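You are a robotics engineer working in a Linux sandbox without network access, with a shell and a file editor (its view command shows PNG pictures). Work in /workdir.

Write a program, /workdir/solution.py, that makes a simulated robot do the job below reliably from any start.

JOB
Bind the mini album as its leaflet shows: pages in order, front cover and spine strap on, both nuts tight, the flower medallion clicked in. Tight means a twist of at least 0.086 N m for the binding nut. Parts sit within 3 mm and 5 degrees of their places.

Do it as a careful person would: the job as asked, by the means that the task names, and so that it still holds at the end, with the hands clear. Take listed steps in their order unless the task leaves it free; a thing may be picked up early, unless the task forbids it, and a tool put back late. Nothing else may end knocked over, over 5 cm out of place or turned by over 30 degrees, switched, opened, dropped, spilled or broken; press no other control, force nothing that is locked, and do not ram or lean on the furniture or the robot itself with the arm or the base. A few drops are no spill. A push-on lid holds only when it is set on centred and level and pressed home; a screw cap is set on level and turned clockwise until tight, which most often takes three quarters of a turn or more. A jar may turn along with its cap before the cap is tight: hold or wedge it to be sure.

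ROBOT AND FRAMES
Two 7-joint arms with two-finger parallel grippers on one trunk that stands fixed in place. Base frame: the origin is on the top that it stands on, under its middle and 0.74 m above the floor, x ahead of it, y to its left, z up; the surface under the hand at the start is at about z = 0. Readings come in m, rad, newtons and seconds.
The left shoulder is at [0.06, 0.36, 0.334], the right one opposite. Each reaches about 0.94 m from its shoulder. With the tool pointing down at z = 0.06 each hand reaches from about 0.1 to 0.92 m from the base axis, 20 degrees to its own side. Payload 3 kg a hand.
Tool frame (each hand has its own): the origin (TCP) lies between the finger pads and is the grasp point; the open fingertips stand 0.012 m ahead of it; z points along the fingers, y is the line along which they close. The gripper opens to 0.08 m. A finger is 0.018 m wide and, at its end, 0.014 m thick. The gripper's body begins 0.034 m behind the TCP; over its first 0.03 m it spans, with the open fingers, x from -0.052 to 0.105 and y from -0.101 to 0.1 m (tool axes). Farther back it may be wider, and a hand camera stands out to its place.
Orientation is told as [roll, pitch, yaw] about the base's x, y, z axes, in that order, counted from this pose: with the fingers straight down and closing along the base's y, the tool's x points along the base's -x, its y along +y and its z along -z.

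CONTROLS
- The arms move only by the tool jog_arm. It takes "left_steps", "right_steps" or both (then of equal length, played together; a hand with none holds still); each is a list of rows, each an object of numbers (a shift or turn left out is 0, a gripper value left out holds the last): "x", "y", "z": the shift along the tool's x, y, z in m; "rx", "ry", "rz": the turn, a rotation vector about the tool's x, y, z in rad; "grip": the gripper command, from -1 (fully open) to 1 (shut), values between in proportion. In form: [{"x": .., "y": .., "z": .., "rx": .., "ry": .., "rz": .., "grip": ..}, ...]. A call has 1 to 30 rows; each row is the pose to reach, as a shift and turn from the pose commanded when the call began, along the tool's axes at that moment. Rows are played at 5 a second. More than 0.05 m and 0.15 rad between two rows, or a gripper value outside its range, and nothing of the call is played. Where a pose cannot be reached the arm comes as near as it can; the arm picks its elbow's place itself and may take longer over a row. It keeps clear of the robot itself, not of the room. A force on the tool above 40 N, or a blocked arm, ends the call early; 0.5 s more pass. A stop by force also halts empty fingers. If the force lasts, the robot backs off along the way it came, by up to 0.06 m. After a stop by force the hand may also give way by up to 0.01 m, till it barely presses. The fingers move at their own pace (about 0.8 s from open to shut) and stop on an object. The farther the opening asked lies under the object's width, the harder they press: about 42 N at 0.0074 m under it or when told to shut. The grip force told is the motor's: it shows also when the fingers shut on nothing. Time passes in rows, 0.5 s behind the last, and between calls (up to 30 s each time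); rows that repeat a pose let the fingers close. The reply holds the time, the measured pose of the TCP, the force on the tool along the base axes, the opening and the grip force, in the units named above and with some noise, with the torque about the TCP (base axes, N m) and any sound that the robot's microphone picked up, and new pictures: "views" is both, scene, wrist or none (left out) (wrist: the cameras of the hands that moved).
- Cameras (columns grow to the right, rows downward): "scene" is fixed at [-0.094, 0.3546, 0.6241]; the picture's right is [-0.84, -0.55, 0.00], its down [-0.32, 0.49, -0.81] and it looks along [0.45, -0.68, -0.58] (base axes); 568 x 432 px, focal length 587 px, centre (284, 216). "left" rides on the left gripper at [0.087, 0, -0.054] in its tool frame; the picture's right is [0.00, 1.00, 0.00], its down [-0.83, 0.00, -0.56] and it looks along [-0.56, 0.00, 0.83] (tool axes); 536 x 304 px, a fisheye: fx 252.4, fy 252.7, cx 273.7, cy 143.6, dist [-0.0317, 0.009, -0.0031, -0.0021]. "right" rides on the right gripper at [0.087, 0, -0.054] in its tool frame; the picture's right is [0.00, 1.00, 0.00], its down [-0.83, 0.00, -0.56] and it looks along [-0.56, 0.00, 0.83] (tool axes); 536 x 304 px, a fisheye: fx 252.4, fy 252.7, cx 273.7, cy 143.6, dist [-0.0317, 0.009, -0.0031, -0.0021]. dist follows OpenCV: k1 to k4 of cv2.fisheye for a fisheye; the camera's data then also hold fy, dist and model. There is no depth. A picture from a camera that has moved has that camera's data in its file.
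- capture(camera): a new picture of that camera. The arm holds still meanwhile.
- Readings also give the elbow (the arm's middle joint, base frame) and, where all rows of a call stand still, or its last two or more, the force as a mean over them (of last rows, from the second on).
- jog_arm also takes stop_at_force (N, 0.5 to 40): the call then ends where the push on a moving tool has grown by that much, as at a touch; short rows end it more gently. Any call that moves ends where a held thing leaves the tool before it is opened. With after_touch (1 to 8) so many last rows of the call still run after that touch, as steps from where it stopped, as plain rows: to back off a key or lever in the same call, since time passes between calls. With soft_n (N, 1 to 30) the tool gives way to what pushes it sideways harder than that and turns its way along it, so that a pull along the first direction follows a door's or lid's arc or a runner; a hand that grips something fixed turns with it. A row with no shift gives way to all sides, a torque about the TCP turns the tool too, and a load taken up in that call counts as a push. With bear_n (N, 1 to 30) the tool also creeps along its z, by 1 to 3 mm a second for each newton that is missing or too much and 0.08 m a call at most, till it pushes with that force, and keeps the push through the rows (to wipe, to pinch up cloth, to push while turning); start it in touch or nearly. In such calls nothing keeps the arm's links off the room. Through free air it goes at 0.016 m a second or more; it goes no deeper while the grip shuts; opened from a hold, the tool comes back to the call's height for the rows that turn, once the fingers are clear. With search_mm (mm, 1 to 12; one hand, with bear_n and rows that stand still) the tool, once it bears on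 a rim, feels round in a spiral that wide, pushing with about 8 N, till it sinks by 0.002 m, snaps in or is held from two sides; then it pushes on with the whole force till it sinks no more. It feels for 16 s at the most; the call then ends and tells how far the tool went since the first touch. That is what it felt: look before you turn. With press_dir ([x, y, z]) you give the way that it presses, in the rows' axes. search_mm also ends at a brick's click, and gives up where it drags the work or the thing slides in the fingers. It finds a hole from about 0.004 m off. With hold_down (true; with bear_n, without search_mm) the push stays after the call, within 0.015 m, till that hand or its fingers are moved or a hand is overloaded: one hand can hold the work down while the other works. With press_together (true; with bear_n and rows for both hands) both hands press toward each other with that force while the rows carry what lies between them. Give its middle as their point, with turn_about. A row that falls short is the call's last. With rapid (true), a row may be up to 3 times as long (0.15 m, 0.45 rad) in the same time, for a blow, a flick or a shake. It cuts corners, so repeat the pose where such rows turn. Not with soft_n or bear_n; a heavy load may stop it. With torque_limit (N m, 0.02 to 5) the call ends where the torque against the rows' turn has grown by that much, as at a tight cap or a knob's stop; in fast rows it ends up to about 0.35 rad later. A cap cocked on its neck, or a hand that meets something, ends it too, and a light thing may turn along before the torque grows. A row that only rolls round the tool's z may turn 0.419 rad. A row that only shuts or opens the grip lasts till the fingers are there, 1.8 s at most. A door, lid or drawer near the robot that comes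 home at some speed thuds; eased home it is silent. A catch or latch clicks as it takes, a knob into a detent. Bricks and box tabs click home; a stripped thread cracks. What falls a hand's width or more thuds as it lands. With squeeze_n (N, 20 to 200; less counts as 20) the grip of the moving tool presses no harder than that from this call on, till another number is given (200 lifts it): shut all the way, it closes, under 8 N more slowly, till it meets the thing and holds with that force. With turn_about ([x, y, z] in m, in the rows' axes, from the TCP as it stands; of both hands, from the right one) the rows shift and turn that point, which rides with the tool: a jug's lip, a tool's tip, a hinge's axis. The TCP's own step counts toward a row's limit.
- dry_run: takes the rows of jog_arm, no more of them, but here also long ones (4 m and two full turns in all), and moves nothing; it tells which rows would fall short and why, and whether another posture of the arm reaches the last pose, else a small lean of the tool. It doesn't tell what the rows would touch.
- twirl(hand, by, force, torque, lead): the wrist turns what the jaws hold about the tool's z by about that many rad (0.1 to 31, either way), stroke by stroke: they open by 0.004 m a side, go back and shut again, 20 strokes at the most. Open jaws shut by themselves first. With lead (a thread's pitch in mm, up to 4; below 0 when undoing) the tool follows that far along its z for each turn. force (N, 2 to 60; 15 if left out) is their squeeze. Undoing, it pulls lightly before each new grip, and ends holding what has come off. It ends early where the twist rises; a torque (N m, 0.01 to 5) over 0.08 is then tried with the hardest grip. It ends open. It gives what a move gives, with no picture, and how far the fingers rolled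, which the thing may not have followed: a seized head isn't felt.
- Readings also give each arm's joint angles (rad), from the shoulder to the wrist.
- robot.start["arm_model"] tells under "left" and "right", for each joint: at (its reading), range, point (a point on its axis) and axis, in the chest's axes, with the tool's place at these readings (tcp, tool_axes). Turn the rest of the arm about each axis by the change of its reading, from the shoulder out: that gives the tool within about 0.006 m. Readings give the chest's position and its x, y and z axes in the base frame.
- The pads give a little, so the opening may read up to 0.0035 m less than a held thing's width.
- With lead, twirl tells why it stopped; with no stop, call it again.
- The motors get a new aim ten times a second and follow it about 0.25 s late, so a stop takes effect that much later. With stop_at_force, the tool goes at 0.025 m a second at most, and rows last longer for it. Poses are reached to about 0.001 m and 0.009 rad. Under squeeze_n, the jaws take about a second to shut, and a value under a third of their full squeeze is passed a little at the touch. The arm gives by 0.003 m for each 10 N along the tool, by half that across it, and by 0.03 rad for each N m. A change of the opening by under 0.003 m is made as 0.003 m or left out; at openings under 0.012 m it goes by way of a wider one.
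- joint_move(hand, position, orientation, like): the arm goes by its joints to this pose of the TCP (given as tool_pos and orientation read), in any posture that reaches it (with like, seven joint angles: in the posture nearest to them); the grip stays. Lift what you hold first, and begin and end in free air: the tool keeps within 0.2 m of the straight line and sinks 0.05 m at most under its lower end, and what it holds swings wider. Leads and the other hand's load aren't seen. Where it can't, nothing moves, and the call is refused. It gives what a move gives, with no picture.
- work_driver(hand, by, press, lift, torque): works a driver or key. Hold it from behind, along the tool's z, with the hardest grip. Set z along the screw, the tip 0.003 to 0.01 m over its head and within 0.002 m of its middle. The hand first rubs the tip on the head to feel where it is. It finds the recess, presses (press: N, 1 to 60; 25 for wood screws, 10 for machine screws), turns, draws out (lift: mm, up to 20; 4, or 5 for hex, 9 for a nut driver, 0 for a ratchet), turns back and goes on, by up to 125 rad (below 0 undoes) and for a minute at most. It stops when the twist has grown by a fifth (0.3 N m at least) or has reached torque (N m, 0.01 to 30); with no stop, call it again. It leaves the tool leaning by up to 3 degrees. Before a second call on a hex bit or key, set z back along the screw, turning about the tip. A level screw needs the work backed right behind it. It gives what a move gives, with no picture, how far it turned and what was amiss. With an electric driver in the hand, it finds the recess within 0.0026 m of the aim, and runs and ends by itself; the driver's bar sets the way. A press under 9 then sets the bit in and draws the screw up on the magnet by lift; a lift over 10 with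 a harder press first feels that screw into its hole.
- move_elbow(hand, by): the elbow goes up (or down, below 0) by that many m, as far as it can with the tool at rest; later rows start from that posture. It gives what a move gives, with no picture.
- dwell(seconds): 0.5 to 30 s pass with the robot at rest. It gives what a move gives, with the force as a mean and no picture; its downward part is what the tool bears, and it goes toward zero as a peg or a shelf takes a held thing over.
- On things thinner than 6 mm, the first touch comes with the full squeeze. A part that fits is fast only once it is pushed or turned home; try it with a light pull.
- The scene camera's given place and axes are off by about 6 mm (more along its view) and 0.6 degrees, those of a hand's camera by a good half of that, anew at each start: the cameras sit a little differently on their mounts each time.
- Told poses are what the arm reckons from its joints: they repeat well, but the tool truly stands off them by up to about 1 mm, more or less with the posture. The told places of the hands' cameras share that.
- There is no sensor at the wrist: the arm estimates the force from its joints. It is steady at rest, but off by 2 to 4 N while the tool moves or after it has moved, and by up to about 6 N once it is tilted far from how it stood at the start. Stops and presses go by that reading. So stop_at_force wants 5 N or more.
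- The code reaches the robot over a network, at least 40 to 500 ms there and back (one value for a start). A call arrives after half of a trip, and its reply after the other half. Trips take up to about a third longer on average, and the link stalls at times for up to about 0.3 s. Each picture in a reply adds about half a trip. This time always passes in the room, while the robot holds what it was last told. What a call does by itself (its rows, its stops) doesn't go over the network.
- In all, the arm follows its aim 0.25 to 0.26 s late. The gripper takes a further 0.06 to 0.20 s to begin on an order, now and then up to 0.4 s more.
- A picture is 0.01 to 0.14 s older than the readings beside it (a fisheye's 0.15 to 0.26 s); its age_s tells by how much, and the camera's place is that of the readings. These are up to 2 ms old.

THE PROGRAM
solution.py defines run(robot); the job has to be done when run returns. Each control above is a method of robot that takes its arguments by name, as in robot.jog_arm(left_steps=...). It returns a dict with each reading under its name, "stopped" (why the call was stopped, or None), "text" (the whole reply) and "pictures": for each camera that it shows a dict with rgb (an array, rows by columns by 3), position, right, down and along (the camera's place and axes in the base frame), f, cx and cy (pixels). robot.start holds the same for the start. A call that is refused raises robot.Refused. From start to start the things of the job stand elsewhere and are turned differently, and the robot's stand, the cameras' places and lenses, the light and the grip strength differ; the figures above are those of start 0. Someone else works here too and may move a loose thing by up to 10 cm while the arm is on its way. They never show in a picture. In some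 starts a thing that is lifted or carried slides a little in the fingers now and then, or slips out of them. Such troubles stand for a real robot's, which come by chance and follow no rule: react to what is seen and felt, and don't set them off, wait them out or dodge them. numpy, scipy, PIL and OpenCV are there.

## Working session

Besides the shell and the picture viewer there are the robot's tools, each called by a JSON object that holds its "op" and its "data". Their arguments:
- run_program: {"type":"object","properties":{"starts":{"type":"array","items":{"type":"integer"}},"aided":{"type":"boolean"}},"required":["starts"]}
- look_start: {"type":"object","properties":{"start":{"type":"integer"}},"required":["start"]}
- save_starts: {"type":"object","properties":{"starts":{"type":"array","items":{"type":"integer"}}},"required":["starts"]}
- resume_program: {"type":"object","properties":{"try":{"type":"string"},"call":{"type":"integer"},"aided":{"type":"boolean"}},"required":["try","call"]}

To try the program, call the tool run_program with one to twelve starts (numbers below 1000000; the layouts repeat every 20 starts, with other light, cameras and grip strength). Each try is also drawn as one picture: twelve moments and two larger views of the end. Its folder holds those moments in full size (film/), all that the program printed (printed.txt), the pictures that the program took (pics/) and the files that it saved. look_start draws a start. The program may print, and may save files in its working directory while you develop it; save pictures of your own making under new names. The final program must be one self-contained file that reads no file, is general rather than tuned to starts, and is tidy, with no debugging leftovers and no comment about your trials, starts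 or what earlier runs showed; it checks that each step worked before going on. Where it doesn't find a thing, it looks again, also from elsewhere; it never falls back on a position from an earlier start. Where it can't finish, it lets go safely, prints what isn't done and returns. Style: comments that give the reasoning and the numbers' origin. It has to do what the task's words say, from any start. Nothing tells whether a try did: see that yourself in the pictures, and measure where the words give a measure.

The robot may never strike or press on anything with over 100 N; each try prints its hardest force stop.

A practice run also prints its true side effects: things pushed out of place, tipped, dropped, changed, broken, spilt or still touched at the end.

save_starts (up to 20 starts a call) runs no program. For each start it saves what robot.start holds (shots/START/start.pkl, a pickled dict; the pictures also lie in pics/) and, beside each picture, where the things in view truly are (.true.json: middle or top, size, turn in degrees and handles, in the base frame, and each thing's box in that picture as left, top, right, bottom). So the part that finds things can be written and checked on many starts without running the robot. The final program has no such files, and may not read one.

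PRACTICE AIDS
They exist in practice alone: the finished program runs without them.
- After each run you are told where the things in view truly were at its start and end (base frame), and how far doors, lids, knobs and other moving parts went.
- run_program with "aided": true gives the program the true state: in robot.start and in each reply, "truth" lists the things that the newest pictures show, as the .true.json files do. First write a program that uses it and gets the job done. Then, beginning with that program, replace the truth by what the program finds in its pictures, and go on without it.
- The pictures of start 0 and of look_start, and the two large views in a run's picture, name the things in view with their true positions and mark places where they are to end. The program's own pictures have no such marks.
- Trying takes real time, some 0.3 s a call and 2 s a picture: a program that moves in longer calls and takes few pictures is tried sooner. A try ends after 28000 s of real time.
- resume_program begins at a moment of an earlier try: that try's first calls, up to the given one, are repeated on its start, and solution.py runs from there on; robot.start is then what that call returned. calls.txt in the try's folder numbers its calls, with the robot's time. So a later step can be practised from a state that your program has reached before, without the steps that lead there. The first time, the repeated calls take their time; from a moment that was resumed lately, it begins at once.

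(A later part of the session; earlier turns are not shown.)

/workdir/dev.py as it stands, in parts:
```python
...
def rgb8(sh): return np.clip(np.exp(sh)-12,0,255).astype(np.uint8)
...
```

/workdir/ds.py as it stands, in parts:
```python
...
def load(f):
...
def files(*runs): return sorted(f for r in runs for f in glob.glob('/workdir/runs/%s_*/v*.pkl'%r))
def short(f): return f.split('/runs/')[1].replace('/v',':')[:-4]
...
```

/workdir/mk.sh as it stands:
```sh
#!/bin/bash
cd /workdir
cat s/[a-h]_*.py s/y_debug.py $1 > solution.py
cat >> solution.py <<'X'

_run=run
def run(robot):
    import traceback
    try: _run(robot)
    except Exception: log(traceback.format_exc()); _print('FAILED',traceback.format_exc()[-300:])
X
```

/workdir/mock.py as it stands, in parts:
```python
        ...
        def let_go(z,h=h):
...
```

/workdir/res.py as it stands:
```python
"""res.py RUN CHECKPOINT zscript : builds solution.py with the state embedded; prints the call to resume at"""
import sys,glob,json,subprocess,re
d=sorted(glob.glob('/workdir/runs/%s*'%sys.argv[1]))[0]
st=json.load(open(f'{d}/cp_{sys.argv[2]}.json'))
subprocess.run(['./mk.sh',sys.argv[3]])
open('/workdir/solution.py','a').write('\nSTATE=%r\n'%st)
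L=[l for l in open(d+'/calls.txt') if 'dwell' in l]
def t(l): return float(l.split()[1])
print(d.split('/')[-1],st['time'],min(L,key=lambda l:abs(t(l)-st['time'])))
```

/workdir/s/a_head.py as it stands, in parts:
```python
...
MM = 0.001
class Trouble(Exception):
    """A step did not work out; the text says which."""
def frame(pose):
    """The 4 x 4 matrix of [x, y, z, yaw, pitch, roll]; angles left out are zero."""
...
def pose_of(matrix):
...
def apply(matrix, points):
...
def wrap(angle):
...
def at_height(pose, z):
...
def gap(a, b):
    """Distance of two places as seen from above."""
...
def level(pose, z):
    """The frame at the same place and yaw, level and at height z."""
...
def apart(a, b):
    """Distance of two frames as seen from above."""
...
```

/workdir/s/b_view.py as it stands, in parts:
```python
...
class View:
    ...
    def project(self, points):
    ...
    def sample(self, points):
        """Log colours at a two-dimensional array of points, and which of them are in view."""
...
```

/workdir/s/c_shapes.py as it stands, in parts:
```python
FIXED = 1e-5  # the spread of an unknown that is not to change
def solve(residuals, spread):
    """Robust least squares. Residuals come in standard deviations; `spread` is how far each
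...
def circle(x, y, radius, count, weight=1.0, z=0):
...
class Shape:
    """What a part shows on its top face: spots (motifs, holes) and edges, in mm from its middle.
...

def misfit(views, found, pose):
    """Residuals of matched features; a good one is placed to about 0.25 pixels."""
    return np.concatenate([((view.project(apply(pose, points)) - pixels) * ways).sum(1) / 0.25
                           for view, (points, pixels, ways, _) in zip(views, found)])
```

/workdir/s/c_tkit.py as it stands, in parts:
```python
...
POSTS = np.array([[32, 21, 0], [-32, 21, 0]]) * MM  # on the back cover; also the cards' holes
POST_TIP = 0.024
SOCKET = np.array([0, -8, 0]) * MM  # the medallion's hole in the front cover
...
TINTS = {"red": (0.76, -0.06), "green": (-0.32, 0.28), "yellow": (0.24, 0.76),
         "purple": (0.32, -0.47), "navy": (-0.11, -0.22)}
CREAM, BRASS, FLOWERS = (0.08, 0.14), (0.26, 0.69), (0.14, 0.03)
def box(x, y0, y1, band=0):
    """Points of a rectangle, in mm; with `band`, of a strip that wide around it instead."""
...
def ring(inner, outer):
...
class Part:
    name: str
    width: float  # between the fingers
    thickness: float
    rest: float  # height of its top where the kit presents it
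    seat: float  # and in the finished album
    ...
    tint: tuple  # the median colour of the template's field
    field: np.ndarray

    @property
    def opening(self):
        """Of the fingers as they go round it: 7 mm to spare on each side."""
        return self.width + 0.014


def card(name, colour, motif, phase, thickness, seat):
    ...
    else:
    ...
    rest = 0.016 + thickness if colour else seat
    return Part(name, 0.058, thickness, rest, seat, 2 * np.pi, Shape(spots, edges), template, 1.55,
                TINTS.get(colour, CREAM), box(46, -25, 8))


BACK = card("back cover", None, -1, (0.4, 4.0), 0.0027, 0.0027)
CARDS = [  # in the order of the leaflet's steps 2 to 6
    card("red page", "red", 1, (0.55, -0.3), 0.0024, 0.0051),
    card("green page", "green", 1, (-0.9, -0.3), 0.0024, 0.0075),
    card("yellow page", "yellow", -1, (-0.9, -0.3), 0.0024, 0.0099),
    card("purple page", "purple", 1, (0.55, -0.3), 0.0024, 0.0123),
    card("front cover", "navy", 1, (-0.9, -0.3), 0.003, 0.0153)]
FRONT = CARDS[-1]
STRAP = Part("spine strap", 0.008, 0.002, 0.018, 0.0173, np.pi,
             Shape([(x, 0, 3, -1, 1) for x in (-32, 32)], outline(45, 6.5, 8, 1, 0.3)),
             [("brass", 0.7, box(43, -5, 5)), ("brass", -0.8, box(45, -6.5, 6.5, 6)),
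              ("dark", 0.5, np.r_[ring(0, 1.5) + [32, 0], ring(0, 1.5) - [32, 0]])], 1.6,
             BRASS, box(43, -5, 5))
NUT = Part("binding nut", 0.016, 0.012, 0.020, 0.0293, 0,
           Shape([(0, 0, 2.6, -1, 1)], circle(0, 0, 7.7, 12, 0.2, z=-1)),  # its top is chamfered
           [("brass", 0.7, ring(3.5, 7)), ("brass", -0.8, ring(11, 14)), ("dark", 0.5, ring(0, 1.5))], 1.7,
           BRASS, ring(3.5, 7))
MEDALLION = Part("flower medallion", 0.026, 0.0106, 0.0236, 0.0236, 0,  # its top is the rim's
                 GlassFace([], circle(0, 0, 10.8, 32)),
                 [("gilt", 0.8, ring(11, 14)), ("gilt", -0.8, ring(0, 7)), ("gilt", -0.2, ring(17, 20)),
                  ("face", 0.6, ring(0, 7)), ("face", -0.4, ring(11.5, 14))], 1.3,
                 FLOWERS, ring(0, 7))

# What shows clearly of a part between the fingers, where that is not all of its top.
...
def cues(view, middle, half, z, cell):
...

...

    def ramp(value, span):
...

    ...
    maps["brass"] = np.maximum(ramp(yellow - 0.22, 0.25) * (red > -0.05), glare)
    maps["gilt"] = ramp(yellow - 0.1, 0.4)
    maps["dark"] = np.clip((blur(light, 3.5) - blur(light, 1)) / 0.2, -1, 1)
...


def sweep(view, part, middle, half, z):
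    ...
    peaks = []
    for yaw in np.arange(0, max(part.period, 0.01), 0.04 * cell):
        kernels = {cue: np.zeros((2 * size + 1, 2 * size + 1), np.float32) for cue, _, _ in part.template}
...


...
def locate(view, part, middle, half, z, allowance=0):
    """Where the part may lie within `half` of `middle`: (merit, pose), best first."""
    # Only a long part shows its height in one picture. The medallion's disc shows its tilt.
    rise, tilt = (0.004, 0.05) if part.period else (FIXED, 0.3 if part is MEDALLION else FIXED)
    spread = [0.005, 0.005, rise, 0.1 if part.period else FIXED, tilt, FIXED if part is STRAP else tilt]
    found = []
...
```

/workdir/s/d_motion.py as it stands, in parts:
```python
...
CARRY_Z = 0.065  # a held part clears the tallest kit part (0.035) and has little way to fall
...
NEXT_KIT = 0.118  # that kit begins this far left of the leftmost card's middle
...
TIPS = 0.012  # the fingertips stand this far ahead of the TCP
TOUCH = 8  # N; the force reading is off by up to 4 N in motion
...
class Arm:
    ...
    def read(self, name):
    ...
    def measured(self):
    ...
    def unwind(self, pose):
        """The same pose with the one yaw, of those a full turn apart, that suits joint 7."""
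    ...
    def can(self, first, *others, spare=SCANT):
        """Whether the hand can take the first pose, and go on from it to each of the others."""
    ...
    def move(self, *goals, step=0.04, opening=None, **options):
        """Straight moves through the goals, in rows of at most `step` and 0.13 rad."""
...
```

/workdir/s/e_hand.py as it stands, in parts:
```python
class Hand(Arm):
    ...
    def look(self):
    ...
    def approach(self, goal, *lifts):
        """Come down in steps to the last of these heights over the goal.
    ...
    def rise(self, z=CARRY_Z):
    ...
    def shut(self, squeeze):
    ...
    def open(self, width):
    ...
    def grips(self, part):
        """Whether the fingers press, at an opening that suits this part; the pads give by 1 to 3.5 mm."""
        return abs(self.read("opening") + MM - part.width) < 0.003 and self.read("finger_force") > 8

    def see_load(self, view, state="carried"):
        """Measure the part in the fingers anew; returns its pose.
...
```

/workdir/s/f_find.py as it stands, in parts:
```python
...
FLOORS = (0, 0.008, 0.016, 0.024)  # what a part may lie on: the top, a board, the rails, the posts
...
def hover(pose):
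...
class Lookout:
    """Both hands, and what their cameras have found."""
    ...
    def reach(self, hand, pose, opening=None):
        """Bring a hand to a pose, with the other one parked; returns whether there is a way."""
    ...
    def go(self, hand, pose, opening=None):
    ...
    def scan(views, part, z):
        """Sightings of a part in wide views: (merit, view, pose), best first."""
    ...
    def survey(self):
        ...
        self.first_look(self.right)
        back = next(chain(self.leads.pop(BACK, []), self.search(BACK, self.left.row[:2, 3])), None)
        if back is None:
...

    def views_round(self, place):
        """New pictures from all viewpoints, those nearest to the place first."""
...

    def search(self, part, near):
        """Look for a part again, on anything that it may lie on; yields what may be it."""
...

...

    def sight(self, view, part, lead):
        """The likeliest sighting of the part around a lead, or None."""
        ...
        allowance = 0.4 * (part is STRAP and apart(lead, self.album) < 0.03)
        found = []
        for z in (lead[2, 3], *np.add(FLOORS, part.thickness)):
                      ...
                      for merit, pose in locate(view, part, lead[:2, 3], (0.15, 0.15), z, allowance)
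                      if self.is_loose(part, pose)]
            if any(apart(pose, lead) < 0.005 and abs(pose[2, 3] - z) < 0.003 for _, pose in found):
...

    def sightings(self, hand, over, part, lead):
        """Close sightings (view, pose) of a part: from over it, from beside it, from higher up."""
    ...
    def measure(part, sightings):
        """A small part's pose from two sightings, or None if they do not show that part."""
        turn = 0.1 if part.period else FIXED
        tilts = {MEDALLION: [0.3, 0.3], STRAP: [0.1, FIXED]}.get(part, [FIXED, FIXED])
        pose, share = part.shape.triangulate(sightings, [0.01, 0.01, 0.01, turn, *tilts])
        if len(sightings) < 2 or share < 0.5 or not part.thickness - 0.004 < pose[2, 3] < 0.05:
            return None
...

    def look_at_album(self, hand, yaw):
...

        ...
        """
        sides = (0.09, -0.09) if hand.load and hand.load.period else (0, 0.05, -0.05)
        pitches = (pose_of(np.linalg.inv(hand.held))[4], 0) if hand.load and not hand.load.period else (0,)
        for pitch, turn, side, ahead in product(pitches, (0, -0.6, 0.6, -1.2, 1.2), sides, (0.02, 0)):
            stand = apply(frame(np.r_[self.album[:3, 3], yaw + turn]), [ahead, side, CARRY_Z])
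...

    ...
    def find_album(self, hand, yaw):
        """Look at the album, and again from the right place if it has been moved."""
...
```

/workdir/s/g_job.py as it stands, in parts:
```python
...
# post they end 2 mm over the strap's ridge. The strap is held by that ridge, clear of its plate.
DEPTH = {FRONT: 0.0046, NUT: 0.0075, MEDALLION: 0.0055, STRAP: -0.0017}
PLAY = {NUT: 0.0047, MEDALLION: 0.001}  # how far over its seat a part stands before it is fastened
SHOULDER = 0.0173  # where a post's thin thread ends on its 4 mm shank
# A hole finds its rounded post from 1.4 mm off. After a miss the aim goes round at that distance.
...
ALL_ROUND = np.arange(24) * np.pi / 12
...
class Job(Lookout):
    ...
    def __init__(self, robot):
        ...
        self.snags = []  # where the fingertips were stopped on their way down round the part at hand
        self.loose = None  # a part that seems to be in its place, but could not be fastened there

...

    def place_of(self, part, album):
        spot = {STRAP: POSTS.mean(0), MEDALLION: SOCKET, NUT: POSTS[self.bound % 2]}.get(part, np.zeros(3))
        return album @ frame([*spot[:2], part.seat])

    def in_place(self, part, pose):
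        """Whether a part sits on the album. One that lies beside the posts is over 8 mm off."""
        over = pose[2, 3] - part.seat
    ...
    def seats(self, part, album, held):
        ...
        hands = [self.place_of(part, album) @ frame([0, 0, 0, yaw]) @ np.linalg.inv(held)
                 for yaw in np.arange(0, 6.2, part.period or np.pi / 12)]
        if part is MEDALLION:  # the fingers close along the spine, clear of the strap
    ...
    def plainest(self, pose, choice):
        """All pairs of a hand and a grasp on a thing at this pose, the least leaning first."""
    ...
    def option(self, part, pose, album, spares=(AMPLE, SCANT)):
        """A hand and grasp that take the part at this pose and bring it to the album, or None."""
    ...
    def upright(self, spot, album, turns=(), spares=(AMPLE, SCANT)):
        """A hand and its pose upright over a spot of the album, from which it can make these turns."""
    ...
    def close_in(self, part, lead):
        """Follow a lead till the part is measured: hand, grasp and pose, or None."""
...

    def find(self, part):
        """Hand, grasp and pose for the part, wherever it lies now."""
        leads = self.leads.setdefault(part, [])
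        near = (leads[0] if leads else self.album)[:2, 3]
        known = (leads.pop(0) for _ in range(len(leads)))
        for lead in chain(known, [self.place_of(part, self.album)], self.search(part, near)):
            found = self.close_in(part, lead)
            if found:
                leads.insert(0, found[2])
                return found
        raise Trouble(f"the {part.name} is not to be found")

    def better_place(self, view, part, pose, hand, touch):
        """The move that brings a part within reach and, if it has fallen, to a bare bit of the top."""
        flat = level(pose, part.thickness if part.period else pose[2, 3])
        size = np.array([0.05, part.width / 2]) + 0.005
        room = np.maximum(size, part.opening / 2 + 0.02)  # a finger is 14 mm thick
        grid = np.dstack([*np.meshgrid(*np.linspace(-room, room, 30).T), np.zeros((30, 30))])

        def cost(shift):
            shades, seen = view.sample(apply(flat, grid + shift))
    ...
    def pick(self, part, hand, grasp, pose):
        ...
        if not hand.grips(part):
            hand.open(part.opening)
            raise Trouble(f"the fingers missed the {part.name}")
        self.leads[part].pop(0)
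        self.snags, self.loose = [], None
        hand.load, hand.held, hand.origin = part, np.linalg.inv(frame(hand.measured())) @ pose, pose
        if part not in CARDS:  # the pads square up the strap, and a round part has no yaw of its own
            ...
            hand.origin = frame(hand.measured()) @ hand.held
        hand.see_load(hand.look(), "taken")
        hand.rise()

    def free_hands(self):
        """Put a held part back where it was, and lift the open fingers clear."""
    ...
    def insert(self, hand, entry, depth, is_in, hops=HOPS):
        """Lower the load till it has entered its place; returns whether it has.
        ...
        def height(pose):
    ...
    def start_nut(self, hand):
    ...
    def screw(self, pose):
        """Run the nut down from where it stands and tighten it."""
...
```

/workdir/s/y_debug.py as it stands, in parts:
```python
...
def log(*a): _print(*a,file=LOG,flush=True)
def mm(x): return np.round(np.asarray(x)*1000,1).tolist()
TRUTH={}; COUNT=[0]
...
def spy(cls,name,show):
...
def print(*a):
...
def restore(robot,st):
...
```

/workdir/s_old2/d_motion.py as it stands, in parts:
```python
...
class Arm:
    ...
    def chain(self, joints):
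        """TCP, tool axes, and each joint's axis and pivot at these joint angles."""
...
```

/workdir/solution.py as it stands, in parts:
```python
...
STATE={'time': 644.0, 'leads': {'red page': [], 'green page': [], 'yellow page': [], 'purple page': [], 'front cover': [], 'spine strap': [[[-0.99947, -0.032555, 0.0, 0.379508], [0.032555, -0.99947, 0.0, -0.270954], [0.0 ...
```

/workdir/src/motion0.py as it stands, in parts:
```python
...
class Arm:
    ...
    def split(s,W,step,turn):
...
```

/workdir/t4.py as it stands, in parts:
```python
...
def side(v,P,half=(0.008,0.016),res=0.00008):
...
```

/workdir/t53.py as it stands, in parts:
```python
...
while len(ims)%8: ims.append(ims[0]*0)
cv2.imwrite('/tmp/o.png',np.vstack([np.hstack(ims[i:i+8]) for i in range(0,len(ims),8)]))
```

```bash
cd /workdir && cat > ed.py <<'E'
import glob
def path(p): return p if '/' in p else glob.glob('/workdir/s/'+p+'*')[0]
def sub(p,a,b):
    p=path(p); t=open(p).read(); assert t.count(a)==1,(p,a,t.count(a)); open(p,'w').write(t.replace(a,b))
def between(p,a,b,new):
    """replace from the start of a up to (not including) b"""
    p=path(p); t=open(p).read(); assert t.count(a)==1,(p,a,t.count(a)); i=t.index(a); j=t.index(b,i+1) if b else len(t); open(p,'w').write(t[:i]+new+t[j:])
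E
PYTHONPATH=. python /tmp/e1.py; python t54.py
```

```text
048_start200:017 (0.91  -1) (0.72  -8) [-4.2 -0.1  4.9] yaw   4 sh 0.44 | [-4.5 -0.2  4. ] yaw   0 sh 0.41 |
048_start200:018 (0.59 -25) (0.69 -10) [3.3 4.1 5.4] yaw -20 sh 0.62 | [2.9 3.6 4.4] yaw -20 sh 0.62 |
048_start200:019 (0.50 -45) (0.75  -9) [-5.8 -1.1 -3.9] yaw  -5 sh 0.59 | [-7.3 -2.4 -6.7] yaw  -5 sh 0.69 |
048_start200:020 (0.75 -22) (0.56  31) [2.2 1.5 1.8] yaw -17 sh 0.66 | [0.6 0.7 0.4] yaw -17 sh 0.62 |
048_start200:021 (0.66  31) (0.62 -13) [ -4.5 -16.2 -16.9] yaw  63 sh 0.62 | [ -4.7 -15.3 -16.6] yaw  58 sh 0.47 |
048_start203:038 (0.66 -19) (0.75   0) [ 0.5  1.5 -1.2] yaw -19 sh 0.66 | [ 0.6  1.6 -1.5] yaw -19 sh 0.66 |
048_start203:051 (0.59 -13) (0.75 -21) [-0.1  0.9 -0.4] yaw -13 sh 0.72 | [-0.1  0.9 -0.4] yaw -13 sh 0.72 |
048_start206:027 (0.56  45) (0.81   0) [ 1.1 -1.3  1.8] yaw -10 sh 0.47 | [-0.1 -1.   0.4] yaw   0 sh 0.69 |
048_start206:029 (0.56 -52) (0.72  10) [-2.6  5.5 -6.9] yaw -29 sh 0.47 | [-3.4  3.4 -6.7] yaw  -1 sh 0.50 |
048_start206:034 (0.53  11) (0.62 -13) [-12.7  20.7 -31.7] yaw  29 sh 0.44 | [-13.1  20.8 -32. ] yaw  29 sh 0.47 |
048_start213:016 (0.81   0) (0.53 -15) [-1.4 -0.2 -0.3] yaw   0 sh 0.78 | [-1.4 -0.1 -0.3] yaw   0 sh 0.78 |
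048_start213:018 (0.72 -33) (0.81 -11) [-2.4 -0.3 -1.7] yaw -16 sh 0.66 | [-1.7 -0.5 -0.9] yaw -10 sh 0.66 |
048_start213:019 (0.50 -10) (0.72 -82) [-6.4 -2.3 -9. ] yaw -38 sh 0.41 | [-5.7 -1.4 -8.7] yaw -48 sh 0.38 |
048_start213:020 (0.62  -3) (0.66 -35) [ -2.2 -19.  -22.9] yaw  56 sh 0.34 | [ -0.6 -20.7 -26. ] yaw -28 sh 0.34 |
048_start213:090 (0.44   2) (0.56  -8) [ -7.1 -16.8 -27.9] yaw  20 sh 0.38 | [ -7.6 -17.1 -27.8] yaw -36 sh 0.22 |
048_start213:091 (0.69  19) (0.66  22) [ 0.4 -2.4 -4.7] yaw  -7 sh 0.56 | [-0.  -1.7 -3.2] yaw  -2 sh 0.28 |
048_start213:092 (0.47  79) (0.75  29) [-0.1 -1.7 -7.1] yaw  85 sh 0.59 | [-0.3 -2.1 -8.4] yaw  85 sh 0.69 |
048_start213:096 (0.59  29) (0.69   0) [ 1.1  0.6 -0.4] yaw -21 sh 0.62 | [-1.   0.2 -1.1] yaw  10 sh 0.59 |
048_start219:018 (0.53  -8) (0.56 -13) [-1.5  1.8 -2.7] yaw -12 sh 0.59 | [-1.5  1.9 -2.8] yaw -12 sh 0.66 |
048_start219:019 (0.62 -28) (0.75 -10) [-0.5  1.7 -1.7] yaw -16 sh 0.53 | [-0.5  1.8 -1.9] yaw -16 sh 0.62 |
048_start219:020 (0.75 -10) (0.81  -3) [-0.4  1.6 -2.3] yaw  -4 sh 0.69 | [-0.3  1.2 -2. ] yaw   0 sh 0.56 |
048_start219:021 (0.72   5) (0.75  15) [-0.8  1.2 -1.8] yaw   0 sh 0.66 | [-1.1  1.5 -2.2] yaw  -4 sh 0.75 |
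```

```bash
cd /workdir && cat > /tmp/e1.py <<'E'
from ed import *
between('c_shapes','class Solid(Shape):','def misfit(views','''class Lump(Shape):
    """A part that has fallen over. The middle of its brass, as its template gives it, is all that
    can be measured."""

    def __init__(self):
        super().__init__([], [])

    def fit(self, views, pose, spread):
        return pose, 1.0

    def triangulate(self, sightings, spread):
        def misses(shift):  # in pixels
            return np.concatenate([view.project(first[:3, 3] + shift) - view.project(pose[:3, 3])
                                   for view, pose in sightings])

        first = sightings[0][1]
        shift = solve(misses, spread[:3])
        return frame(shift) @ first, float(np.abs(misses(shift)).max() < 5)


class Barrel(Lump):
    """A nut on its side. Its x is its bore, whose mouth shows as a dark spot on one of the faces."""

    def fit(self, views, pose, spread):
        turns = [frame([0, 0, 0, yaw]) for yaw in np.arange(0, 2 * np.pi, 0.1)]
        mouths = np.array([apply(pose @ turn, np.array(circle(5.3, 0, 0.8, 6))[:, :3] * MM) for turn in turns])
        shades = [view.sample(mouths)[0].mean((1, 2)) for view in views]
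        return pose @ turns[np.min([shade - np.median(shade) for shade in shades], axis=0).argmin()], 1.0


''')
sub('c_tkit','''    width: float  # between the fingers
    thickness: float
''','''    length: float
    width: float  # between the fingers
    thickness: float
''')
sub('c_tkit','''    field: np.ndarray

''','''    field: np.ndarray
    tilts: tuple = (FIXED, FIXED)  # the pitch and roll that are likely, where pictures can tell them

    @property
    def long(self):
        return self.length > 0.05

''')
sub('c_tkit','''    return Part(name, 0.058, thickness, rest, seat, 2 * np.pi, Shape(spots, edges), template, 1.55,
                TINTS.get(colour, CREAM), box(46, -25, 8))
''','''    return Part(name, 0.1, 0.058, thickness, rest, seat, 2 * np.pi, Shape(spots, edges), template, 1.55,
                TINTS.get(colour, CREAM), box(46, -25, 8), (0.05, 0.05))


def fallen(part, width, height, period, shape, inner, outer, margin):
    """A brass part that has fallen over. Its origin is the middle of its body, at this height."""
    template = [("metal", 0.5, inner), ("metal", 0.5, outer), ("metal", -1, margin)]
    return Part(f"fallen {part.name}", part.length, width, height, height, FRONT.seat + height, period, shape,
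                template, 1.55, BRASS, inner)
''')
sub('c_tkit','Part("spine strap", 0.008,','Part("spine strap", 0.09, 0.008,')
sub('c_tkit','BRASS, box(43, -5, 5))','BRASS, box(43, -5, 5), (0.07, FIXED))')
sub('c_tkit','Part("binding nut", 0.016,','Part("binding nut", 0.016, 0.016,')
sub('c_tkit','Part("flower medallion", 0.026,','Part("flower medallion", 0.026, 0.026,')
sub('c_tkit','''                 FLOWERS, ring(0, 7))
''','''                 FLOWERS, ring(0, 7), (0.3, 0.3))
FALLEN = {STRAP: fallen(STRAP, 0.011, 0.0065, np.pi, Lump(), box(42, -2, 2), box(47, -6, 6), box(49, -10, 10, 5)),
          NUT: fallen(NUT, 0.016, 0.008, np.pi, Barrel(), ring(0, 7), ring(0, 11), ring(14, 17)),
          MEDALLION: fallen(MEDALLION, 0.026, 0.007, 0, Lump(), ring(0, 12), ring(0, 17), ring(20, 23))}
''')
sub('c_tkit','''    maps["gilt"] =''','''    maps["metal"] = ramp(np.minimum(yellow - 0.2, yellow - red - 0.05), 0.25)  # wood is as red as yellow
    maps["gilt"] =''')
sub('c_tkit','np.arange(0, max(part.period, 0.01), 0.04 * cell):','np.arange(0, part.period, 0.04 * cell) if part.long else [0]:')
between('c_tkit','    # Only a long part shows its height in one picture.','    found = []','''    # Only a long part shows its height in one picture.
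    spread = [0.005, 0.005, *((0.004, 0.1) if part.long else (FIXED, FIXED)), *part.tilts]
''')
between('f_find','        turn = 0.1 if part.period else FIXED','        if len(sightings) < 2','''        turn = 0.1 if part.long else FIXED
        pose, share = part.shape.triangulate(sightings, [0.01, 0.01, 0.01, turn, *part.tilts])
''')
E
PYTHONPATH=. python /tmp/e1.py; cat > t54.py <<'E'
from ds import *
import sys
K={'binding nut':NUT,'flower medallion':MEDALLION,'spine strap':STRAP}
G={}
for f in files(*sys.argv[1:]):
    p,v=load(f)
    if p['meas'][2]>.13 or p['load']: continue
    for t in p['truth'] or []:
        if (t['name']=='binding nut' and 60<t['tilt']<120 or t['name'] in('flower medallion','spine strap') and t['tilt']>60) and gap(t['centre'],p['meas'])<.07:
            u=v.project(np.array(t['centre']))
            if 20<u[0]<516 and 20<u[1]<230: G.setdefault((t['name'],f.split('/')[-2],round(t['centre'][0],2),round(t['centre'][1],2)),[]).append((f,v,t))
for k,l in sorted(G.items()):
    P=FALLEN[K[k[0]]]
    for (f,v,t),(f2,v2,t2) in list(zip(l,l[1:]))[:4]:
        if gap(v.place,v2.place)<.03: continue
        o=short(f)[9:]+' '+k[0][:6]+' %d'%t['tilt']; T=frame([*t['centre'],np.radians(t['yaw']+90)]); ss=[]
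        for w in (v,v2):
            L=locate(w,P,T[:2,3],(.15,.15),.008)
            near=[x for x in L if apart(x[1],T)<.015]
            o+=' ['+' '.join('%.2f%s'%(m,'*'*(apart(x,T)<.015)) for m,x in L)+']'
            if near: ss.append((w,near[0][1]))
        if len(ss)==2:
            R=Lookout.measure(P,ss)
            if R is not None: d=pose_of(np.linalg.inv(T)@R); o+=' %s yaw %3d'%(np.round(d[:3]*1e3,1),np.degrees(wrap(2*d[3])/2))
            else: o+=' NONE'
        print(o)
E
python t54.py 048
```

```text
200:017 bindin 90 [1.82* 1.75] [1.81* 1.70] [-0.1  1.6  2.4] yaw   2
200:018 bindin 90 [1.81* 1.70] [1.85* 1.70 1.60 1.59] [0.3 2.  2.9] yaw -12
200:019 bindin 90 [1.85* 1.70 1.60 1.59] [1.83* 1.73] [1.2 1.5 3. ] yaw  -6
200:020 bindin 90 [1.83* 1.73] [1.82* 1.79 1.71] [-0.8  1.   0.3] yaw -11
206:027 bindin 90 [1.83*] [1.84 1.80*] [-0.8 -1.   1.3] yaw   0
206:034 bindin 90 [1.79* 1.68] [1.85 1.80*] [-2.3  0.5 -2.7] yaw   0
213:090 bindin 90 [1.85 1.63 1.57 1.55] [1.82 1.66 1.63 1.58*]
213:091 bindin 90 [1.82 1.66 1.63 1.58*] [1.87 1.66 1.56 1.55]
213:092 bindin 90 [1.87 1.66 1.56 1.55] [1.82 1.71* 1.67 1.66]
213:096 bindin 90 [1.82 1.71* 1.67 1.66] [1.85 1.64* 1.62 1.57] [-0.8 -1.   0.7] yaw   2
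213:016 bindin 90 [1.85* 1.79] [1.85 1.81*] [-2.4  0.3 -0.1] yaw   0
213:018 bindin 90 [1.86 1.82*] [1.83 1.76*] [-0.3  2.1  4. ] yaw -11
213:020 bindin 90 [1.83 1.76*] [1.83 1.77*] [-0.4  0.4  2. ] yaw   0
219:018 bindin 90 [1.89 1.82*] [1.82 1.82*] [-0.1  0.8  0.5] yaw   9
219:021 bindin 90 [1.84 1.79* 1.70 1.58] [1.88 1.83*] [-1.2  0.8  0.4] yaw  -1
200:043 flower 180 [1.81*] [1.84*] [-0.2  1.4  3.7] yaw  80
200:045 flower 180 [1.86* 1.59] [1.87* 1.56] [0.3 5.5 5.3] yaw  80
200:046 flower 180 [1.87* 1.56] [1.83*] [-0.6  2.5  2.1] yaw  80
204:055 flower 180 [1.88*] [1.89*] [ 1.4  1.6 -1.3] yaw  52
204:057 flower 180 [1.89*] [1.88*] [ 0.9  0.9 -0.7] yaw  52
204:058 flower 180 [1.88*] [1.88* 1.57] [-0.3  0.3 -0.1] yaw  52
204:059 flower 180 [1.88* 1.57] [1.85*] [-0.1  0.1  0.4] yaw  52
206:061 flower 180 [1.88*] [1.88* 1.78] [ 1.1  0.5 -0.3] yaw -51
206:063 flower 180 [1.89*] [1.89* 1.85] [-0.7  2.4  1.9] yaw -51
206:064 flower 180 [1.89* 1.85] [1.88* 1.75 1.65] [-0.7  1.9  1.1] yaw -51
211:059 flower 174 [1.84*] [1.83* 1.65] [ 1.9 -0.1 -0.5] yaw -50
211:060 flower 174 [1.83* 1.65] [1.90*] [ 3.7 -0.4  2.7] yaw -50
211:061 flower 174 [1.90*] [1.82*] [ 2.1  3.4 -2.5] yaw -50
211:062 flower 174 [1.82*] [1.85* 1.57 1.56] [ 2.1  0.2 -0.1] yaw -50
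216:044 flower 180 [1.82* 1.58 1.56] [1.83* 1.57 1.55] [ 0.3 -1.5  1.8] yaw  46
216:046 flower 180 [1.83* 1.57 1.55] [1.82* 1.56 1.56] [ 2.  -0.5  3.1] yaw  46
216:047 flower 180 [1.82* 1.56 1.56] [1.85* 1.58 1.57] [ 1.5 -0.4  2.1] yaw  46
216:048 flower 180 [1.85* 1.58 1.57] [1.81* 1.58] [ 1.2 -0.4  2.6] yaw  46
201:090 spine  180 [1.93* 1.91* 1.55*] [1.93* 1.91*] [2.  1.1 3.9] yaw   0
201:091 spine  180 [1.93* 1.91*] [1.93* 1.92*] [0.8 0.9 2.7] yaw   0
203:099 spine  177 [1.92* 1.58 1.56*] [1.92* 1.58*] [ 0.1 -0.6  3.4] yaw  -2
203:100 spine  177 [1.92* 1.58*] [1.89* 1.65*] [ 0.9 -0.3  4.5] yaw  -2
203:101 spine  177 [1.89* 1.65*] [1.93* 1.58*] [ 1.  -0.3  4.2] yaw   0
203:103 spine  177 [1.93* 1.58*] [1.89* 1.71*] [ 0.5 -0.4  2.8] yaw   0
206:092 spine  110 [1.84* 1.61] []
206:094 spine  110 [] []
206:095 spine  110 [] [1.72* 1.58* 1.58 1.56]
211:091 spine  178 [1.78* 1.62] [1.79*] [-0.2  2.   5. ] yaw  -3
211:092 spine  178 [1.79*] [1.78* 1.56] [-0.2  2.   5. ] yaw   0
211:093 spine  178 [1.78* 1.56] [1.78*] [-2.9  0.1  1.4] yaw  -5
211:094 spine  178 [1.78*] [1.79*] [-0.5  0.   3.3] yaw   6
216:097 spine  177 [1.86 1.79* 1.72*] [1.85 1.74* 1.71* 1.58] [ 3.8 -1.2  0.4] yaw   0
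216:098 spine  177 [1.85 1.74* 1.71* 1.58] [1.86 1.79* 1.71*] [ 3.8 -1.   1.3] yaw   4
216:099 spine  177 [1.86 1.79* 1.71*] [1.85 1.79* 1.72*] [ 5.1 -0.9  3.4] yaw   0
219:072 spine  110 [1.76*] []
219:073 spine  110 [] [1.74*]
219:074 spine  110 [1.74*] [1.63*] [-1.  -3.2  3. ] yaw   0
```

```bash
cd /workdir && cat > /tmp/e1.py <<'E'
from ed import *
sub('c_tkit','template, 1.55, BRASS, inner)','template, 1.65, BRASS, inner)')
sub('e_hand','- part.width) < 0.003 and','- part.width) < 0.004 and')
sub('f_find','''        sides = (0.09, -0.09) if hand.load and hand.load.period else (0, 0.05, -0.05)
        pitches = (pose_of(np.linalg.inv(hand.held))[4], 0) if hand.load and not hand.load.period else (0,)
''','''        sides = (0.09, -0.09) if hand.load and hand.load.long else (0, 0.05, -0.05)
        pitches = (pose_of(np.linalg.inv(hand.held))[4], 0) if hand.load and not hand.load.long else (0,)
''')
between('f_find','    def search(self, part, near):','    def sight(self','''    def search(self, near, *parts):
        """Look for a part again, on anything that it may lie on; yields what may be it."""
        for view in self.views_round(near):
            for part in parts:
                seen = [sighting for floor in FLOORS[:3] for sighting in self.scan([view], part, floor + part.thickness)]
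                yield from self.distinct(part, sorted(seen, key=lambda sighting: -sighting[0]))[:2]

    def distinct(self, part, sightings):
        """The poses of those sightings that may be the loose part, one for each place."""
        poses = []
        for _, view, pose in sightings:
            if self.is_loose(view, part, pose) and all(apart(pose, other) > 0.012 for other in poses):
                poses.append(pose)
        return poses

    def is_loose(self, view, part, pose):
        """Whether a sighting is neither in the kit next door nor brass that is on the album already."""
        if (np.linalg.inv(self.left.row) @ pose)[1, 3] > NEXT_KIT and part.length != STRAP.length:
            return False
        ray = pose[:3, 3] - view.place  # its height is not sure, so go by where this passes the nuts
        place = apply(np.linalg.inv(self.album), view.place + ray * (POST_TIP - view.place[2]) / ray[2])
        if part in (FALLEN[NUT], FALLEN[MEDALLION]):
            return np.any(np.abs(place - POSTS.mean(0))[:2] > (0.05, 0.009))
        return part is not NUT or all(gap(place, post) > 0.014 for post in POSTS[:self.bound])

''')
sub('f_find','self.search(BACK, self.left.row[:2, 3])','self.search(self.left.row[:2, 3], BACK)')
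sub('f_find','                      if self.is_loose(part, pose)]','                      if self.is_loose(view, part, pose)]')
sub('g_job','''DEPTH = {FRONT: 0.0046, NUT: 0.0075, MEDALLION: 0.0055, STRAP: -0.0017}
''','''DEPTH = {FRONT: 0.0046, NUT: 0.0075, MEDALLION: 0.0055, STRAP: -0.0017}
TIP_SPOT = np.array([0, -14, 0]) * MM  # here on the cover the fingers miss the strap at any yaw
''')
between('g_job','    def place_of(self','    def in_place','''    def place_of(self, part, album):
        spots = {STRAP: POSTS.mean(0), MEDALLION: SOCKET, NUT: POSTS[self.bound % 2]}
        spot = TIP_SPOT if part in FALLEN.values() else spots.get(part, np.zeros(3))
        return album @ frame([*spot[:2], part.seat])

''')
sub('g_job','''                 for yaw in np.arange(0, 6.2, part.period or np.pi / 12)]''','''                 for yaw in (np.arange(0, 6.2, part.period) if part in (*CARDS, STRAP) else ALL_ROUND)]''')
between('g_job','    def find(self, part):','    def better_place','''    def find(self, part):
        """Hand, grasp and pose for the part, wherever it lies now. If it has fallen over, that is
        put right instead."""
        leads, kinds = self.leads.setdefault(part, []), [part, FALLEN[part]] if part in FALLEN else [part]
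        near = (leads[0] if leads else self.album)[:2, 3]
        known = (leads.pop(0) for _ in range(len(leads)))
        for lead in chain(known, [self.place_of(part, self.album)], self.search(near, *kinds)):
            for kind in kinds[::-1] if self.missed is part else kinds:
                found = self.close_in(kind, lead)
                if found:
                    self.leads[kind] = leads
                    leads.insert(0, found[2])
                    if kind is part:
                        return found
                    self.pick(kind, *found)
                    self.turn_over(found[0], part)
                    raise Trouble(f"the {part.name} had fallen over")
        raise Trouble(f"the {part.name} is not to be found")

''')
sub('g_job','''        self.loose = None  # a part that''','''        self.missed = None  # a part that seems upright, but was not where the fingers closed on it
        self.loose = None  # a part that''')
sub('g_job','''            hand.open(part.opening)
            raise Trouble(f"the fingers missed''','''            hand.open(part.opening)
            self.missed = part
            raise Trouble(f"the fingers missed''')
sub('g_job','self.snags, self.loose = [], None\n','self.snags, self.missed, self.loose = [], None, None\n')
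sub('g_job','''        hand.see_load(hand.look(), "taken")
        hand.rise()
''','''        if part in FALLEN.values():
            hand.held[1, 3] = 0
        else:
            hand.see_load(hand.look(), "taken")
        hand.rise()

    def turn_over(self, hand, part):
        """Bring a part that has fallen over to the front cover, and tip it till it is upright.

        The cover is level, and high enough for the hand to lean far over the things round it.
        """
        fallen = hand.load
        self.find_album(hand, hand.pose[3])
        spot = self.place_of(fallen, self.album)
        if part is STRAP:  # it rolls over at 0.63 rad from its back, and at 0.44 from its side
            poses = [hand.unwind(np.r_[spot[:2, 3], CARRY_Z + MM, yaw, 0, roll])
                     for yaw in pose_of(spot)[3] + np.array([0, np.pi, 0.3, -0.3, 2.84, -2.84, 1.57, -1.57]) for roll in (0.75, -0.75)]
            for pose in poses:
                if hand.can(pose) and self.reach(hand, np.r_[pose[:4], 0, 0]):
                    hand.move(pose, stop_at_force=2 * TOUCH)
                    hand.let_go(fallen.seat)
                    hand.move(np.r_[pose[:4], 0, 0])
                    return
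            raise Trouble("the hand cannot lean over the album")
        # A nut tips at 1.15 rad, the medallion at 1.25. The fingers end 2 mm beyond its middle.
        lift, fingers = part.width / 2 + 0.004 - fallen.thickness, frame([0, 0, TIPS - 0.002])
        choice = self.plainest(spot, [frame([0, 0, 0, yaw]) for yaw in ALL_ROUND])
        for tipper, turn in sorted(choice, key=lambda option: option[0] is not hand):
            down, back, forward = (pose_of(spot @ turn @ grasp) for grasp in (
                np.linalg.inv(hand.held), frame([0, 0, 0, 0, -0.4]) @ fingers, frame([-0.002, 0, lift, 0, 0.9]) @ fingers))
            if hand.can(down, hover(down)) and tipper.can(back, forward, hover(back)):
                break
        else:
            raise Trouble("no hand can lean over the album")
        self.go(hand, hover(down))
        hand.move(hand.approach(down, 0.015, 0.006) - [0, 0, 0.004, 0, 0, 0], step=0.002, stop_at_force=TOUCH)
        hand.let_go(fallen.seat)
        for _ in range(5):
            self.go(tipper, np.r_[hover(back)[:4], 0, 0], part.opening)
            pose = self.sight(tipper.look(), part, level(spot, FRONT.seat + part.thickness))
            if pose is not None and apart(pose, spot) < 0.02 and not FORCE():
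                return
            tipper.move(tipper.unwind(hover(back)))
            tipper.move(tipper.approach(back, 0.015, 0.006), step=0.002, stop_at_force=TOUCH)
            tipper.shut(20)
            if tipper.grips(part):
                tipper.move(at_height(tipper.pose, forward[2]), tipper.unwind(forward), stop_at_force=2 * TOUCH)
            gripped = tipper.grips(part)
            tipper.open(part.width + 0.008)
            tipper.rise()
            if not gripped:
                return
''')
E
PYTHONPATH=. python /tmp/e1.py; cat > s/z_9.py <<'E'
N=[0]
def FORCE():
    N[0]-=1; return N[0]>=0
spy(Hand,'open',lambda s,r,w:(mm(s.measured()),s.read('contact_force')))
def state(name,at):
    t=min(TRUTH[name],key=lambda t:gap(t['centre'],at)); log('STATE',name,mm(t['centre']),t['yaw'],t['tilt']); return t
_sight=Lookout.sight
def sight(self,view,part,lead):
    r=_sight(self,view,part,lead)
    for n in TRUTH:
        if part.name.endswith(n): state(n,lead[:3,3])
    return r
Lookout.sight=sight
def run(robot):
    for k,v in STATE['model'].items(): robot.start.setdefault(k,v)
    J=restore(robot,STATE)
    def flip(part,n):
        hand,grasp,pose=J.find(part); F=FALLEN[part]; J.leads[F]=J.leads[part]
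        J.pick(part,hand,grasp,pose); hand.held=hand.held@frame([0,0,-.006 if part is NUT else -.004]); hand.load=F; N[0]=n
        J.turn_over(hand,part)
    try:
        flip(NUT,2)
        hand,grasp,pose=J.find(NUT); J.pick(NUT,hand,grasp,pose); J.start_nut(hand); hand,grasp,pose=J.find(NUT)
        global PAST_TIGHT
        PAST_TIGHT=2.5
        try: J.screw(pose)
        except Trouble as e: log('PRINT',e)
        hand,grasp,pose=J.find(NUT)
    except Trouble as e: log('PRINT',e)
    J.free_hands()
    try: flip(MEDALLION,4)
    except Trouble as e: log('PRINT',e)
E
python res.py 047_start109 strap s/z_9.py
```

```text
047_start109 644.0 429 644.0 s dwell
```

{"op": "resume_program", "data": {"try": "047_start109", "call": 429, "aided": true}}

```text
start 109: the program ran to its end; ended at 850 s after 159 calls; force stops 0; side effects: album medallion is still touched; picture: runs/052_start109/film.png
truly, at the start (base frame, m): album back cover middle [0.231, -0.104, 0.012], turned -17.0 degrees; album page middle [0.379, -0.292, 0.017], turned -92.0 degrees; album page middle [0.388, 0.06, 0.017], turned -92.0 degrees; album page middle [0.381, -0.204, 0.017], turned -92.0 degrees; album page middle [0.386, -0.028, 0.017], turned -92.0 degrees; album front cover middle [0.384, -0.116, 0.018], turned -92.0 degrees; spine strap middle [0.202, 0.106, 0.021], turned -116.0 degrees; binding nut middle [0.25, -0.224, 0.014], turned -42.0 degrees; binding nut middle [0.245, -0.305, 0.014], turned 10.0 degrees; flower medallion middle [0.18, 0.061, 0.02], turned -116.0 degrees; album leaflet middle [0.578, -0.149, 0.133], turned -88.0 degrees; brush glue middle [0.395, 0.22, 0.068], turned -90.0 degrees; navy card back middle [0.402, 0.29,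 0.019], turned -90.0 degrees; inked core middle [0.33, 0.22, 0.02], turned -90.0 degrees; charm leaflet middle [0.584, 0.46, 0.133], turned -90.0 degrees; right layer board middle [0.325, 0.255, 0.022], turned -90.0 degrees
truly, at the end (base frame, m): album back cover middle [0.23, -0.103, 0.012], turned -16.0 degrees; album page middle [0.23, -0.104, 0.004], turned -16.0 degrees; album page middle [0.229, -0.104, 0.009], turned -16.0 degrees; album page middle [0.23, -0.103, 0.011], turned -16.0 degrees; album front cover middle [0.229, -0.103, 0.014], turned -16.0 degrees; spine strap middle [0.21, -0.098, 0.02], turned -16.0 degrees; binding nut middle [0.25, -0.224, 0.014], turned -42.0 degrees; binding nut middle [0.243, -0.107, 0.021], turned 60.0 degrees; flower medallion middle [0.243, -0.107, 0.032], turned -177.0 degrees; page board middle [0.384, -0.116, 0.008], turned -92.0 degrees; nut board middle [0.258, -0.266, 0.004], turned -96.0 degrees; trim board middle [0.19, 0.083, 0.008], turned -116.0 degrees; glass cabochon middle [0.25, 0.22, 0.018], turned -90.0 degrees; album leaflet middle [0.578, -0.149, 0.133], turned -88.0 degrees; inked core middle [0.33, 0.22, 0.02], turned -90.0 degrees; brush glue middle [0.395, 0.22, 0.068], turned -90.0 degrees
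```

```bash
cd /workdir; grep -vE "^  v|^triang|^see_load|^see_album" runs/052_start109/log.txt | cut -c1-190 | head -120
```

```text
sight binding nut [245.2, -304.6, 20.0, -0.0, 0.0, -0.0]
STATE binding nut [245.0, -305.0, 14.0] 10.0 0
sight binding nut [245.4, -304.6, 20.0, -0.0, 0.0, -0.0]
STATE binding nut [245.0, -305.0, 14.0] 10.0 0
close_in binding nut ('left', [-1832.6, -250.0], [245.1, -304.8, 19.8, 0.0, 0.0, -0.0], ('T', [245.0, -305.0, 14.0], 1745, 0, [8.0, 20.0]))
shut [245.5, -304.3, 26.0, -1834.0, -253.0, 0.0] 0.0151 16.8 [1.4, 0.0, 1.3]
open [244.0, -108.1, 32.2, -1077.0, -253.0, -2.0] [0.0, -0.1, 0.1]
sight binding nut [244.2, -108.4, 27.3, 1283.1, 0.0, -0.0]
STATE binding nut [244.0, -109.0, 21.0] 54.0 0
shut [242.5, -104.9, 33.1, -1075.0, -401.0, 0.0] 0.0151 17.2 [1.2, -0.3, 1.2]
open [247.1, -114.4, 33.6, -1072.0, 897.0, -4.0] [0.6, -0.2, -0.1]
sight binding nut [239.0, -99.7, 27.3, 1283.1, 0.0, -0.0]
STATE binding nut [239.0, -100.0, 21.0] 44.0 0
shut [242.3, -105.8, 32.2, -1073.0, -401.0, -1.0] 0.015 15.7 [-0.9, -0.7, 1.1]
open [247.3, -115.1, 34.1, -1066.0, 895.0, 5.0] [1.3, 0.0, 0.0]
sight binding nut False
STATE binding nut [243.0, -109.0, 23.0] 28.0 88
shut [242.5, -105.7, 32.7, -1075.0, -396.0, 2.0] 0.015 18.0 [1.6, 0.0, 0.3]
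open [246.5, -115.0, 34.0, -1084.0, 894.0, -7.0] [0.8, -0.5, -1.2]
sight binding nut [246.9, -117.3, 20.0, 1283.1, -0.0, 0.0]
STATE binding nut [244.0, -112.0, 21.0] 13.0 180
sight binding nut [247.7, -111.9, 23.3, -1077.5, 0.0, -0.0]
STATE binding nut [244.0, -112.0, 21.0] 13.0 180
  ELBOW left q3 -0.209
sight binding nut [250.4, -115.9, 20.0, -1077.5, 0.0, -0.0]
STATE binding nut [244.0, -112.0, 21.0] 13.0 180
close_in binding nut False
sight fallen binding nut [243.6, -110.3, 23.3, -1083.2, 0.0, 0.0]
STATE binding nut [244.0, -112.0, 21.0] 13.0 180
sight fallen binding nut [245.6, -110.3, 23.3, -1883.2, 0.0, 0.0]
STATE binding nut [244.0, -112.0, 21.0] 13.0 180
sight fallen binding nut [245.2, -112.6, 19.7, -1983.2, 0.0, 0.0]
STATE binding nut [244.0, -112.0, 21.0] 13.0 180
sight fallen binding nut [243.2, -112.6, 19.7, -2383.2, 0.0, 0.0]
STATE binding nut [244.0, -112.0, 21.0] 13.0 180
sight fallen binding nut [244.8, -109.9, 23.1, -1883.2, 0.0, 0.0]
STATE binding nut [244.0, -112.0, 21.0] 13.0 180
sight fallen binding nut [246.8, -109.9, 23.1, -2583.2, 0.0, 0.0]
STATE binding nut [244.0, -112.0, 21.0] 13.0 180
close_in fallen binding nut ('left', [0.0, 0.0], [243.7, -112.1, 19.8, -1883.2, 0.0, 0.0], ('T', [244.0, -112.0, 21.0], 1798, 180, [16.0, 27.0]))
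shut [244.5, -111.8, 27.6, -1878.0, 0.0, -2.0] 0.0153 16.0 [-0.4, 1.8, 4.6]
open [243.0, -106.5, 27.9, -1072.0, 3.0, -5.0] [0.4, -0.1, 0.2]
sight binding nut [245.4, -111.9, 20.0, 1284.8, 0.0, 0.0]
STATE binding nut [243.0, -107.0, 21.0] 61.0 180
PRINT the binding nut had fallen over
sight flower medallion [179.7, 61.7, 23.6, -0.3, 14.4, -4.4]
STATE flower medallion [180.0, 61.0, 20.0] -116.0 0
sight flower medallion [179.9, 61.7, 23.6, -0.3, 10.8, 8.7]
STATE flower medallion [180.0, 61.0, 20.0] -116.0 0
close_in flower medallion ('left', [0.0, 0.0], [179.8, 61.7, 23.5, -0.3, 0.0, 0.0], ('T', [180.0, 61.0, 20.0], -454, 0, [13.0, 27.0]))
shut [180.0, 61.4, 29.8, 0.0, -2.0, 5.0] 0.025 18.0 [2.0, -0.3, 0.1]
  JOG False row 2 (left hand): the force on the tool changed by as much [243.1, -106.7, 38.9, -1067.0, -1.0, 10.0] [243.1, -107.0, 42.2, -1067.0, -2.0, 9.0] [0.5, -0.8, 1.2] []
PRINT the hand met something on its way down
```

```bash
cd /workdir && cat > t55.py <<'E'
from ds import *
import sys
def far_radius(view,pose):
    away=pose[:2,3]-view.place[:2]; angles=np.arctan2(away[1],away[0])+np.linspace(-.6,.6,9)
    radii=np.arange(4.5,9.6,.1)*MM
    pts=pose[:3,3]+np.c_[np.cos(angles),np.sin(angles),0*angles][:,None]*radii[:,None]
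    sh,seen=view.sample(pts); c=np.exp(sh).mean(0)
    y=c[:,0]-c[:,2]
    slope=np.linalg.norm(np.gradient(c,axis=0),axis=1)
    s=(y-y[-5:].mean())/(y[3:10].mean()-y[-5:].mean())
    return radii[slope[8:].argmax()+8]/MM, 4.5+.1*np.clip(s,0,1).sum()
R=[];ims=[]
for f in files(*sys.argv[1:]):
    p,v=load(f)
    if p['meas'][2]>.125 or p['load'] or p['meas'][2]<.06: continue
    for t in p['truth'] or []:
        if t['name']=='binding nut' and (t['tilt']<5 or t['tilt']>175) and gap(t['centre'],p['meas'])<.06:
            T=frame([*t['centre'][:2],t['centre'][2]+.006]); u=v.project(T[:3,3])
            if not(20<u[0]<516 and 20<u[1]<200): continue
            pose,sh=NUT.shape.fit([v],T,[.005,.005]+[FIXED]*4)
            if sh<.3: continue
            d=pose[:3,3]-v.place
            R.append((t['tilt']>90,*far_radius(v,pose),sh,t['centre'][2]*1e3,np.degrees(np.arctan2(np.hypot(*d[:2]),-d[2])),short(f)))
            if t['tilt']>90 and len(ims)<24 or t['tilt']<90 and len(R)%12==0 and len(ims)<48:
                xs=np.linspace(-.014,.014,170); a=np.arctan2(d[1],d[0]); pts=apply(pose@frame([0,0,0,a]),np.dstack([*np.meshgrid(-xs,-xs,indexing='ij'),np.zeros((170,170))]))
                im=rgb8(v.sample(pts)[0]+.4)[...,::-1].copy(); cv2.putText(im,'%d %.1f %.1f'%R[-1][:3],(3,12),0,.42,(255,255,255),1); ims.append(im)
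for up in (0,1):
    A=np.array([r[1:6] for r in R if r[0]==up]); print(up,len(A)); print(np.percentile(A,[0,1,5,25,50,75,95,99,100],axis=0).T)
print(sorted([np.round(r[1:6],1).tolist()+[r[6]] for r in R if not r[0]],key=lambda r:r[1])[:10])
while len(ims)%8: ims.append(ims[0]*0)
cv2.imwrite('/tmp/o.png',np.vstack([np.hstack(ims[i:i+8]) for i in range(0,len(ims),8)]))
E
python t55.py 052 048 047 045
```

```text
0 423
[[ 6.3   6.5   6.6   6.8   7.    7.1   7.3   8.39  9.5 ]
 [ 6.46  6.52  6.83  6.95  7.02  7.08  7.23  7.31  7.4 ]
 [ 0.46  0.69  0.85  0.92  1.    1.    1.    1.    1.  ]
 [ 6.    6.    6.   14.   14.   23.   28.   28.   28.  ]
 [12.81 17.12 25.83 40.37 43.92 47.04 56.13 60.68 62.  ]]
1 63
[[ 5.5   5.62  5.8   6.    6.1   6.2   6.97  8.22  9.4 ]
 [ 6.03  6.05  6.08  6.18  6.34  6.47  6.63  6.77  6.84]
 [ 0.31  0.31  0.38  0.54  0.62  0.69  0.84  0.9   1.  ]
 [ 9.    9.    9.    9.    9.    9.   21.   21.   21.  ]
 [21.72 25.77 28.59 37.19 39.59 43.3  47.3  47.74 48.15]]
[[6.8, 6.5, 0.8, 23.0, 33.9, '045_start103:192'], [6.9, 6.5, 0.9, 23.0, 43.1, '045_start113:165'], [6.7, 6.5, 1.0, 23.0, 45.4, '045_start113:166'], [7.1, 6.5, 1.0, 23.0, 42.7, '045_start117:178'], [7.0, 6.5, 1.0, 23.0, 42.4, '047_start100:114'], [6.7, 6.5, 0.8, 22.0, 23.7, '047_start119:230'], [6.8, 6.5, 0.9, 9.0, 55.5, '048_start206:016'], [7.2, 6.6, 1.0, 23.0, 28.7, '047_start108:184'], [7.0, 6.7, 0.8, 23.0, 26.7, '045_start101:139'], [7.0, 6.7, 0.6, 23.0, 26.7, '045_start101:168']]
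```

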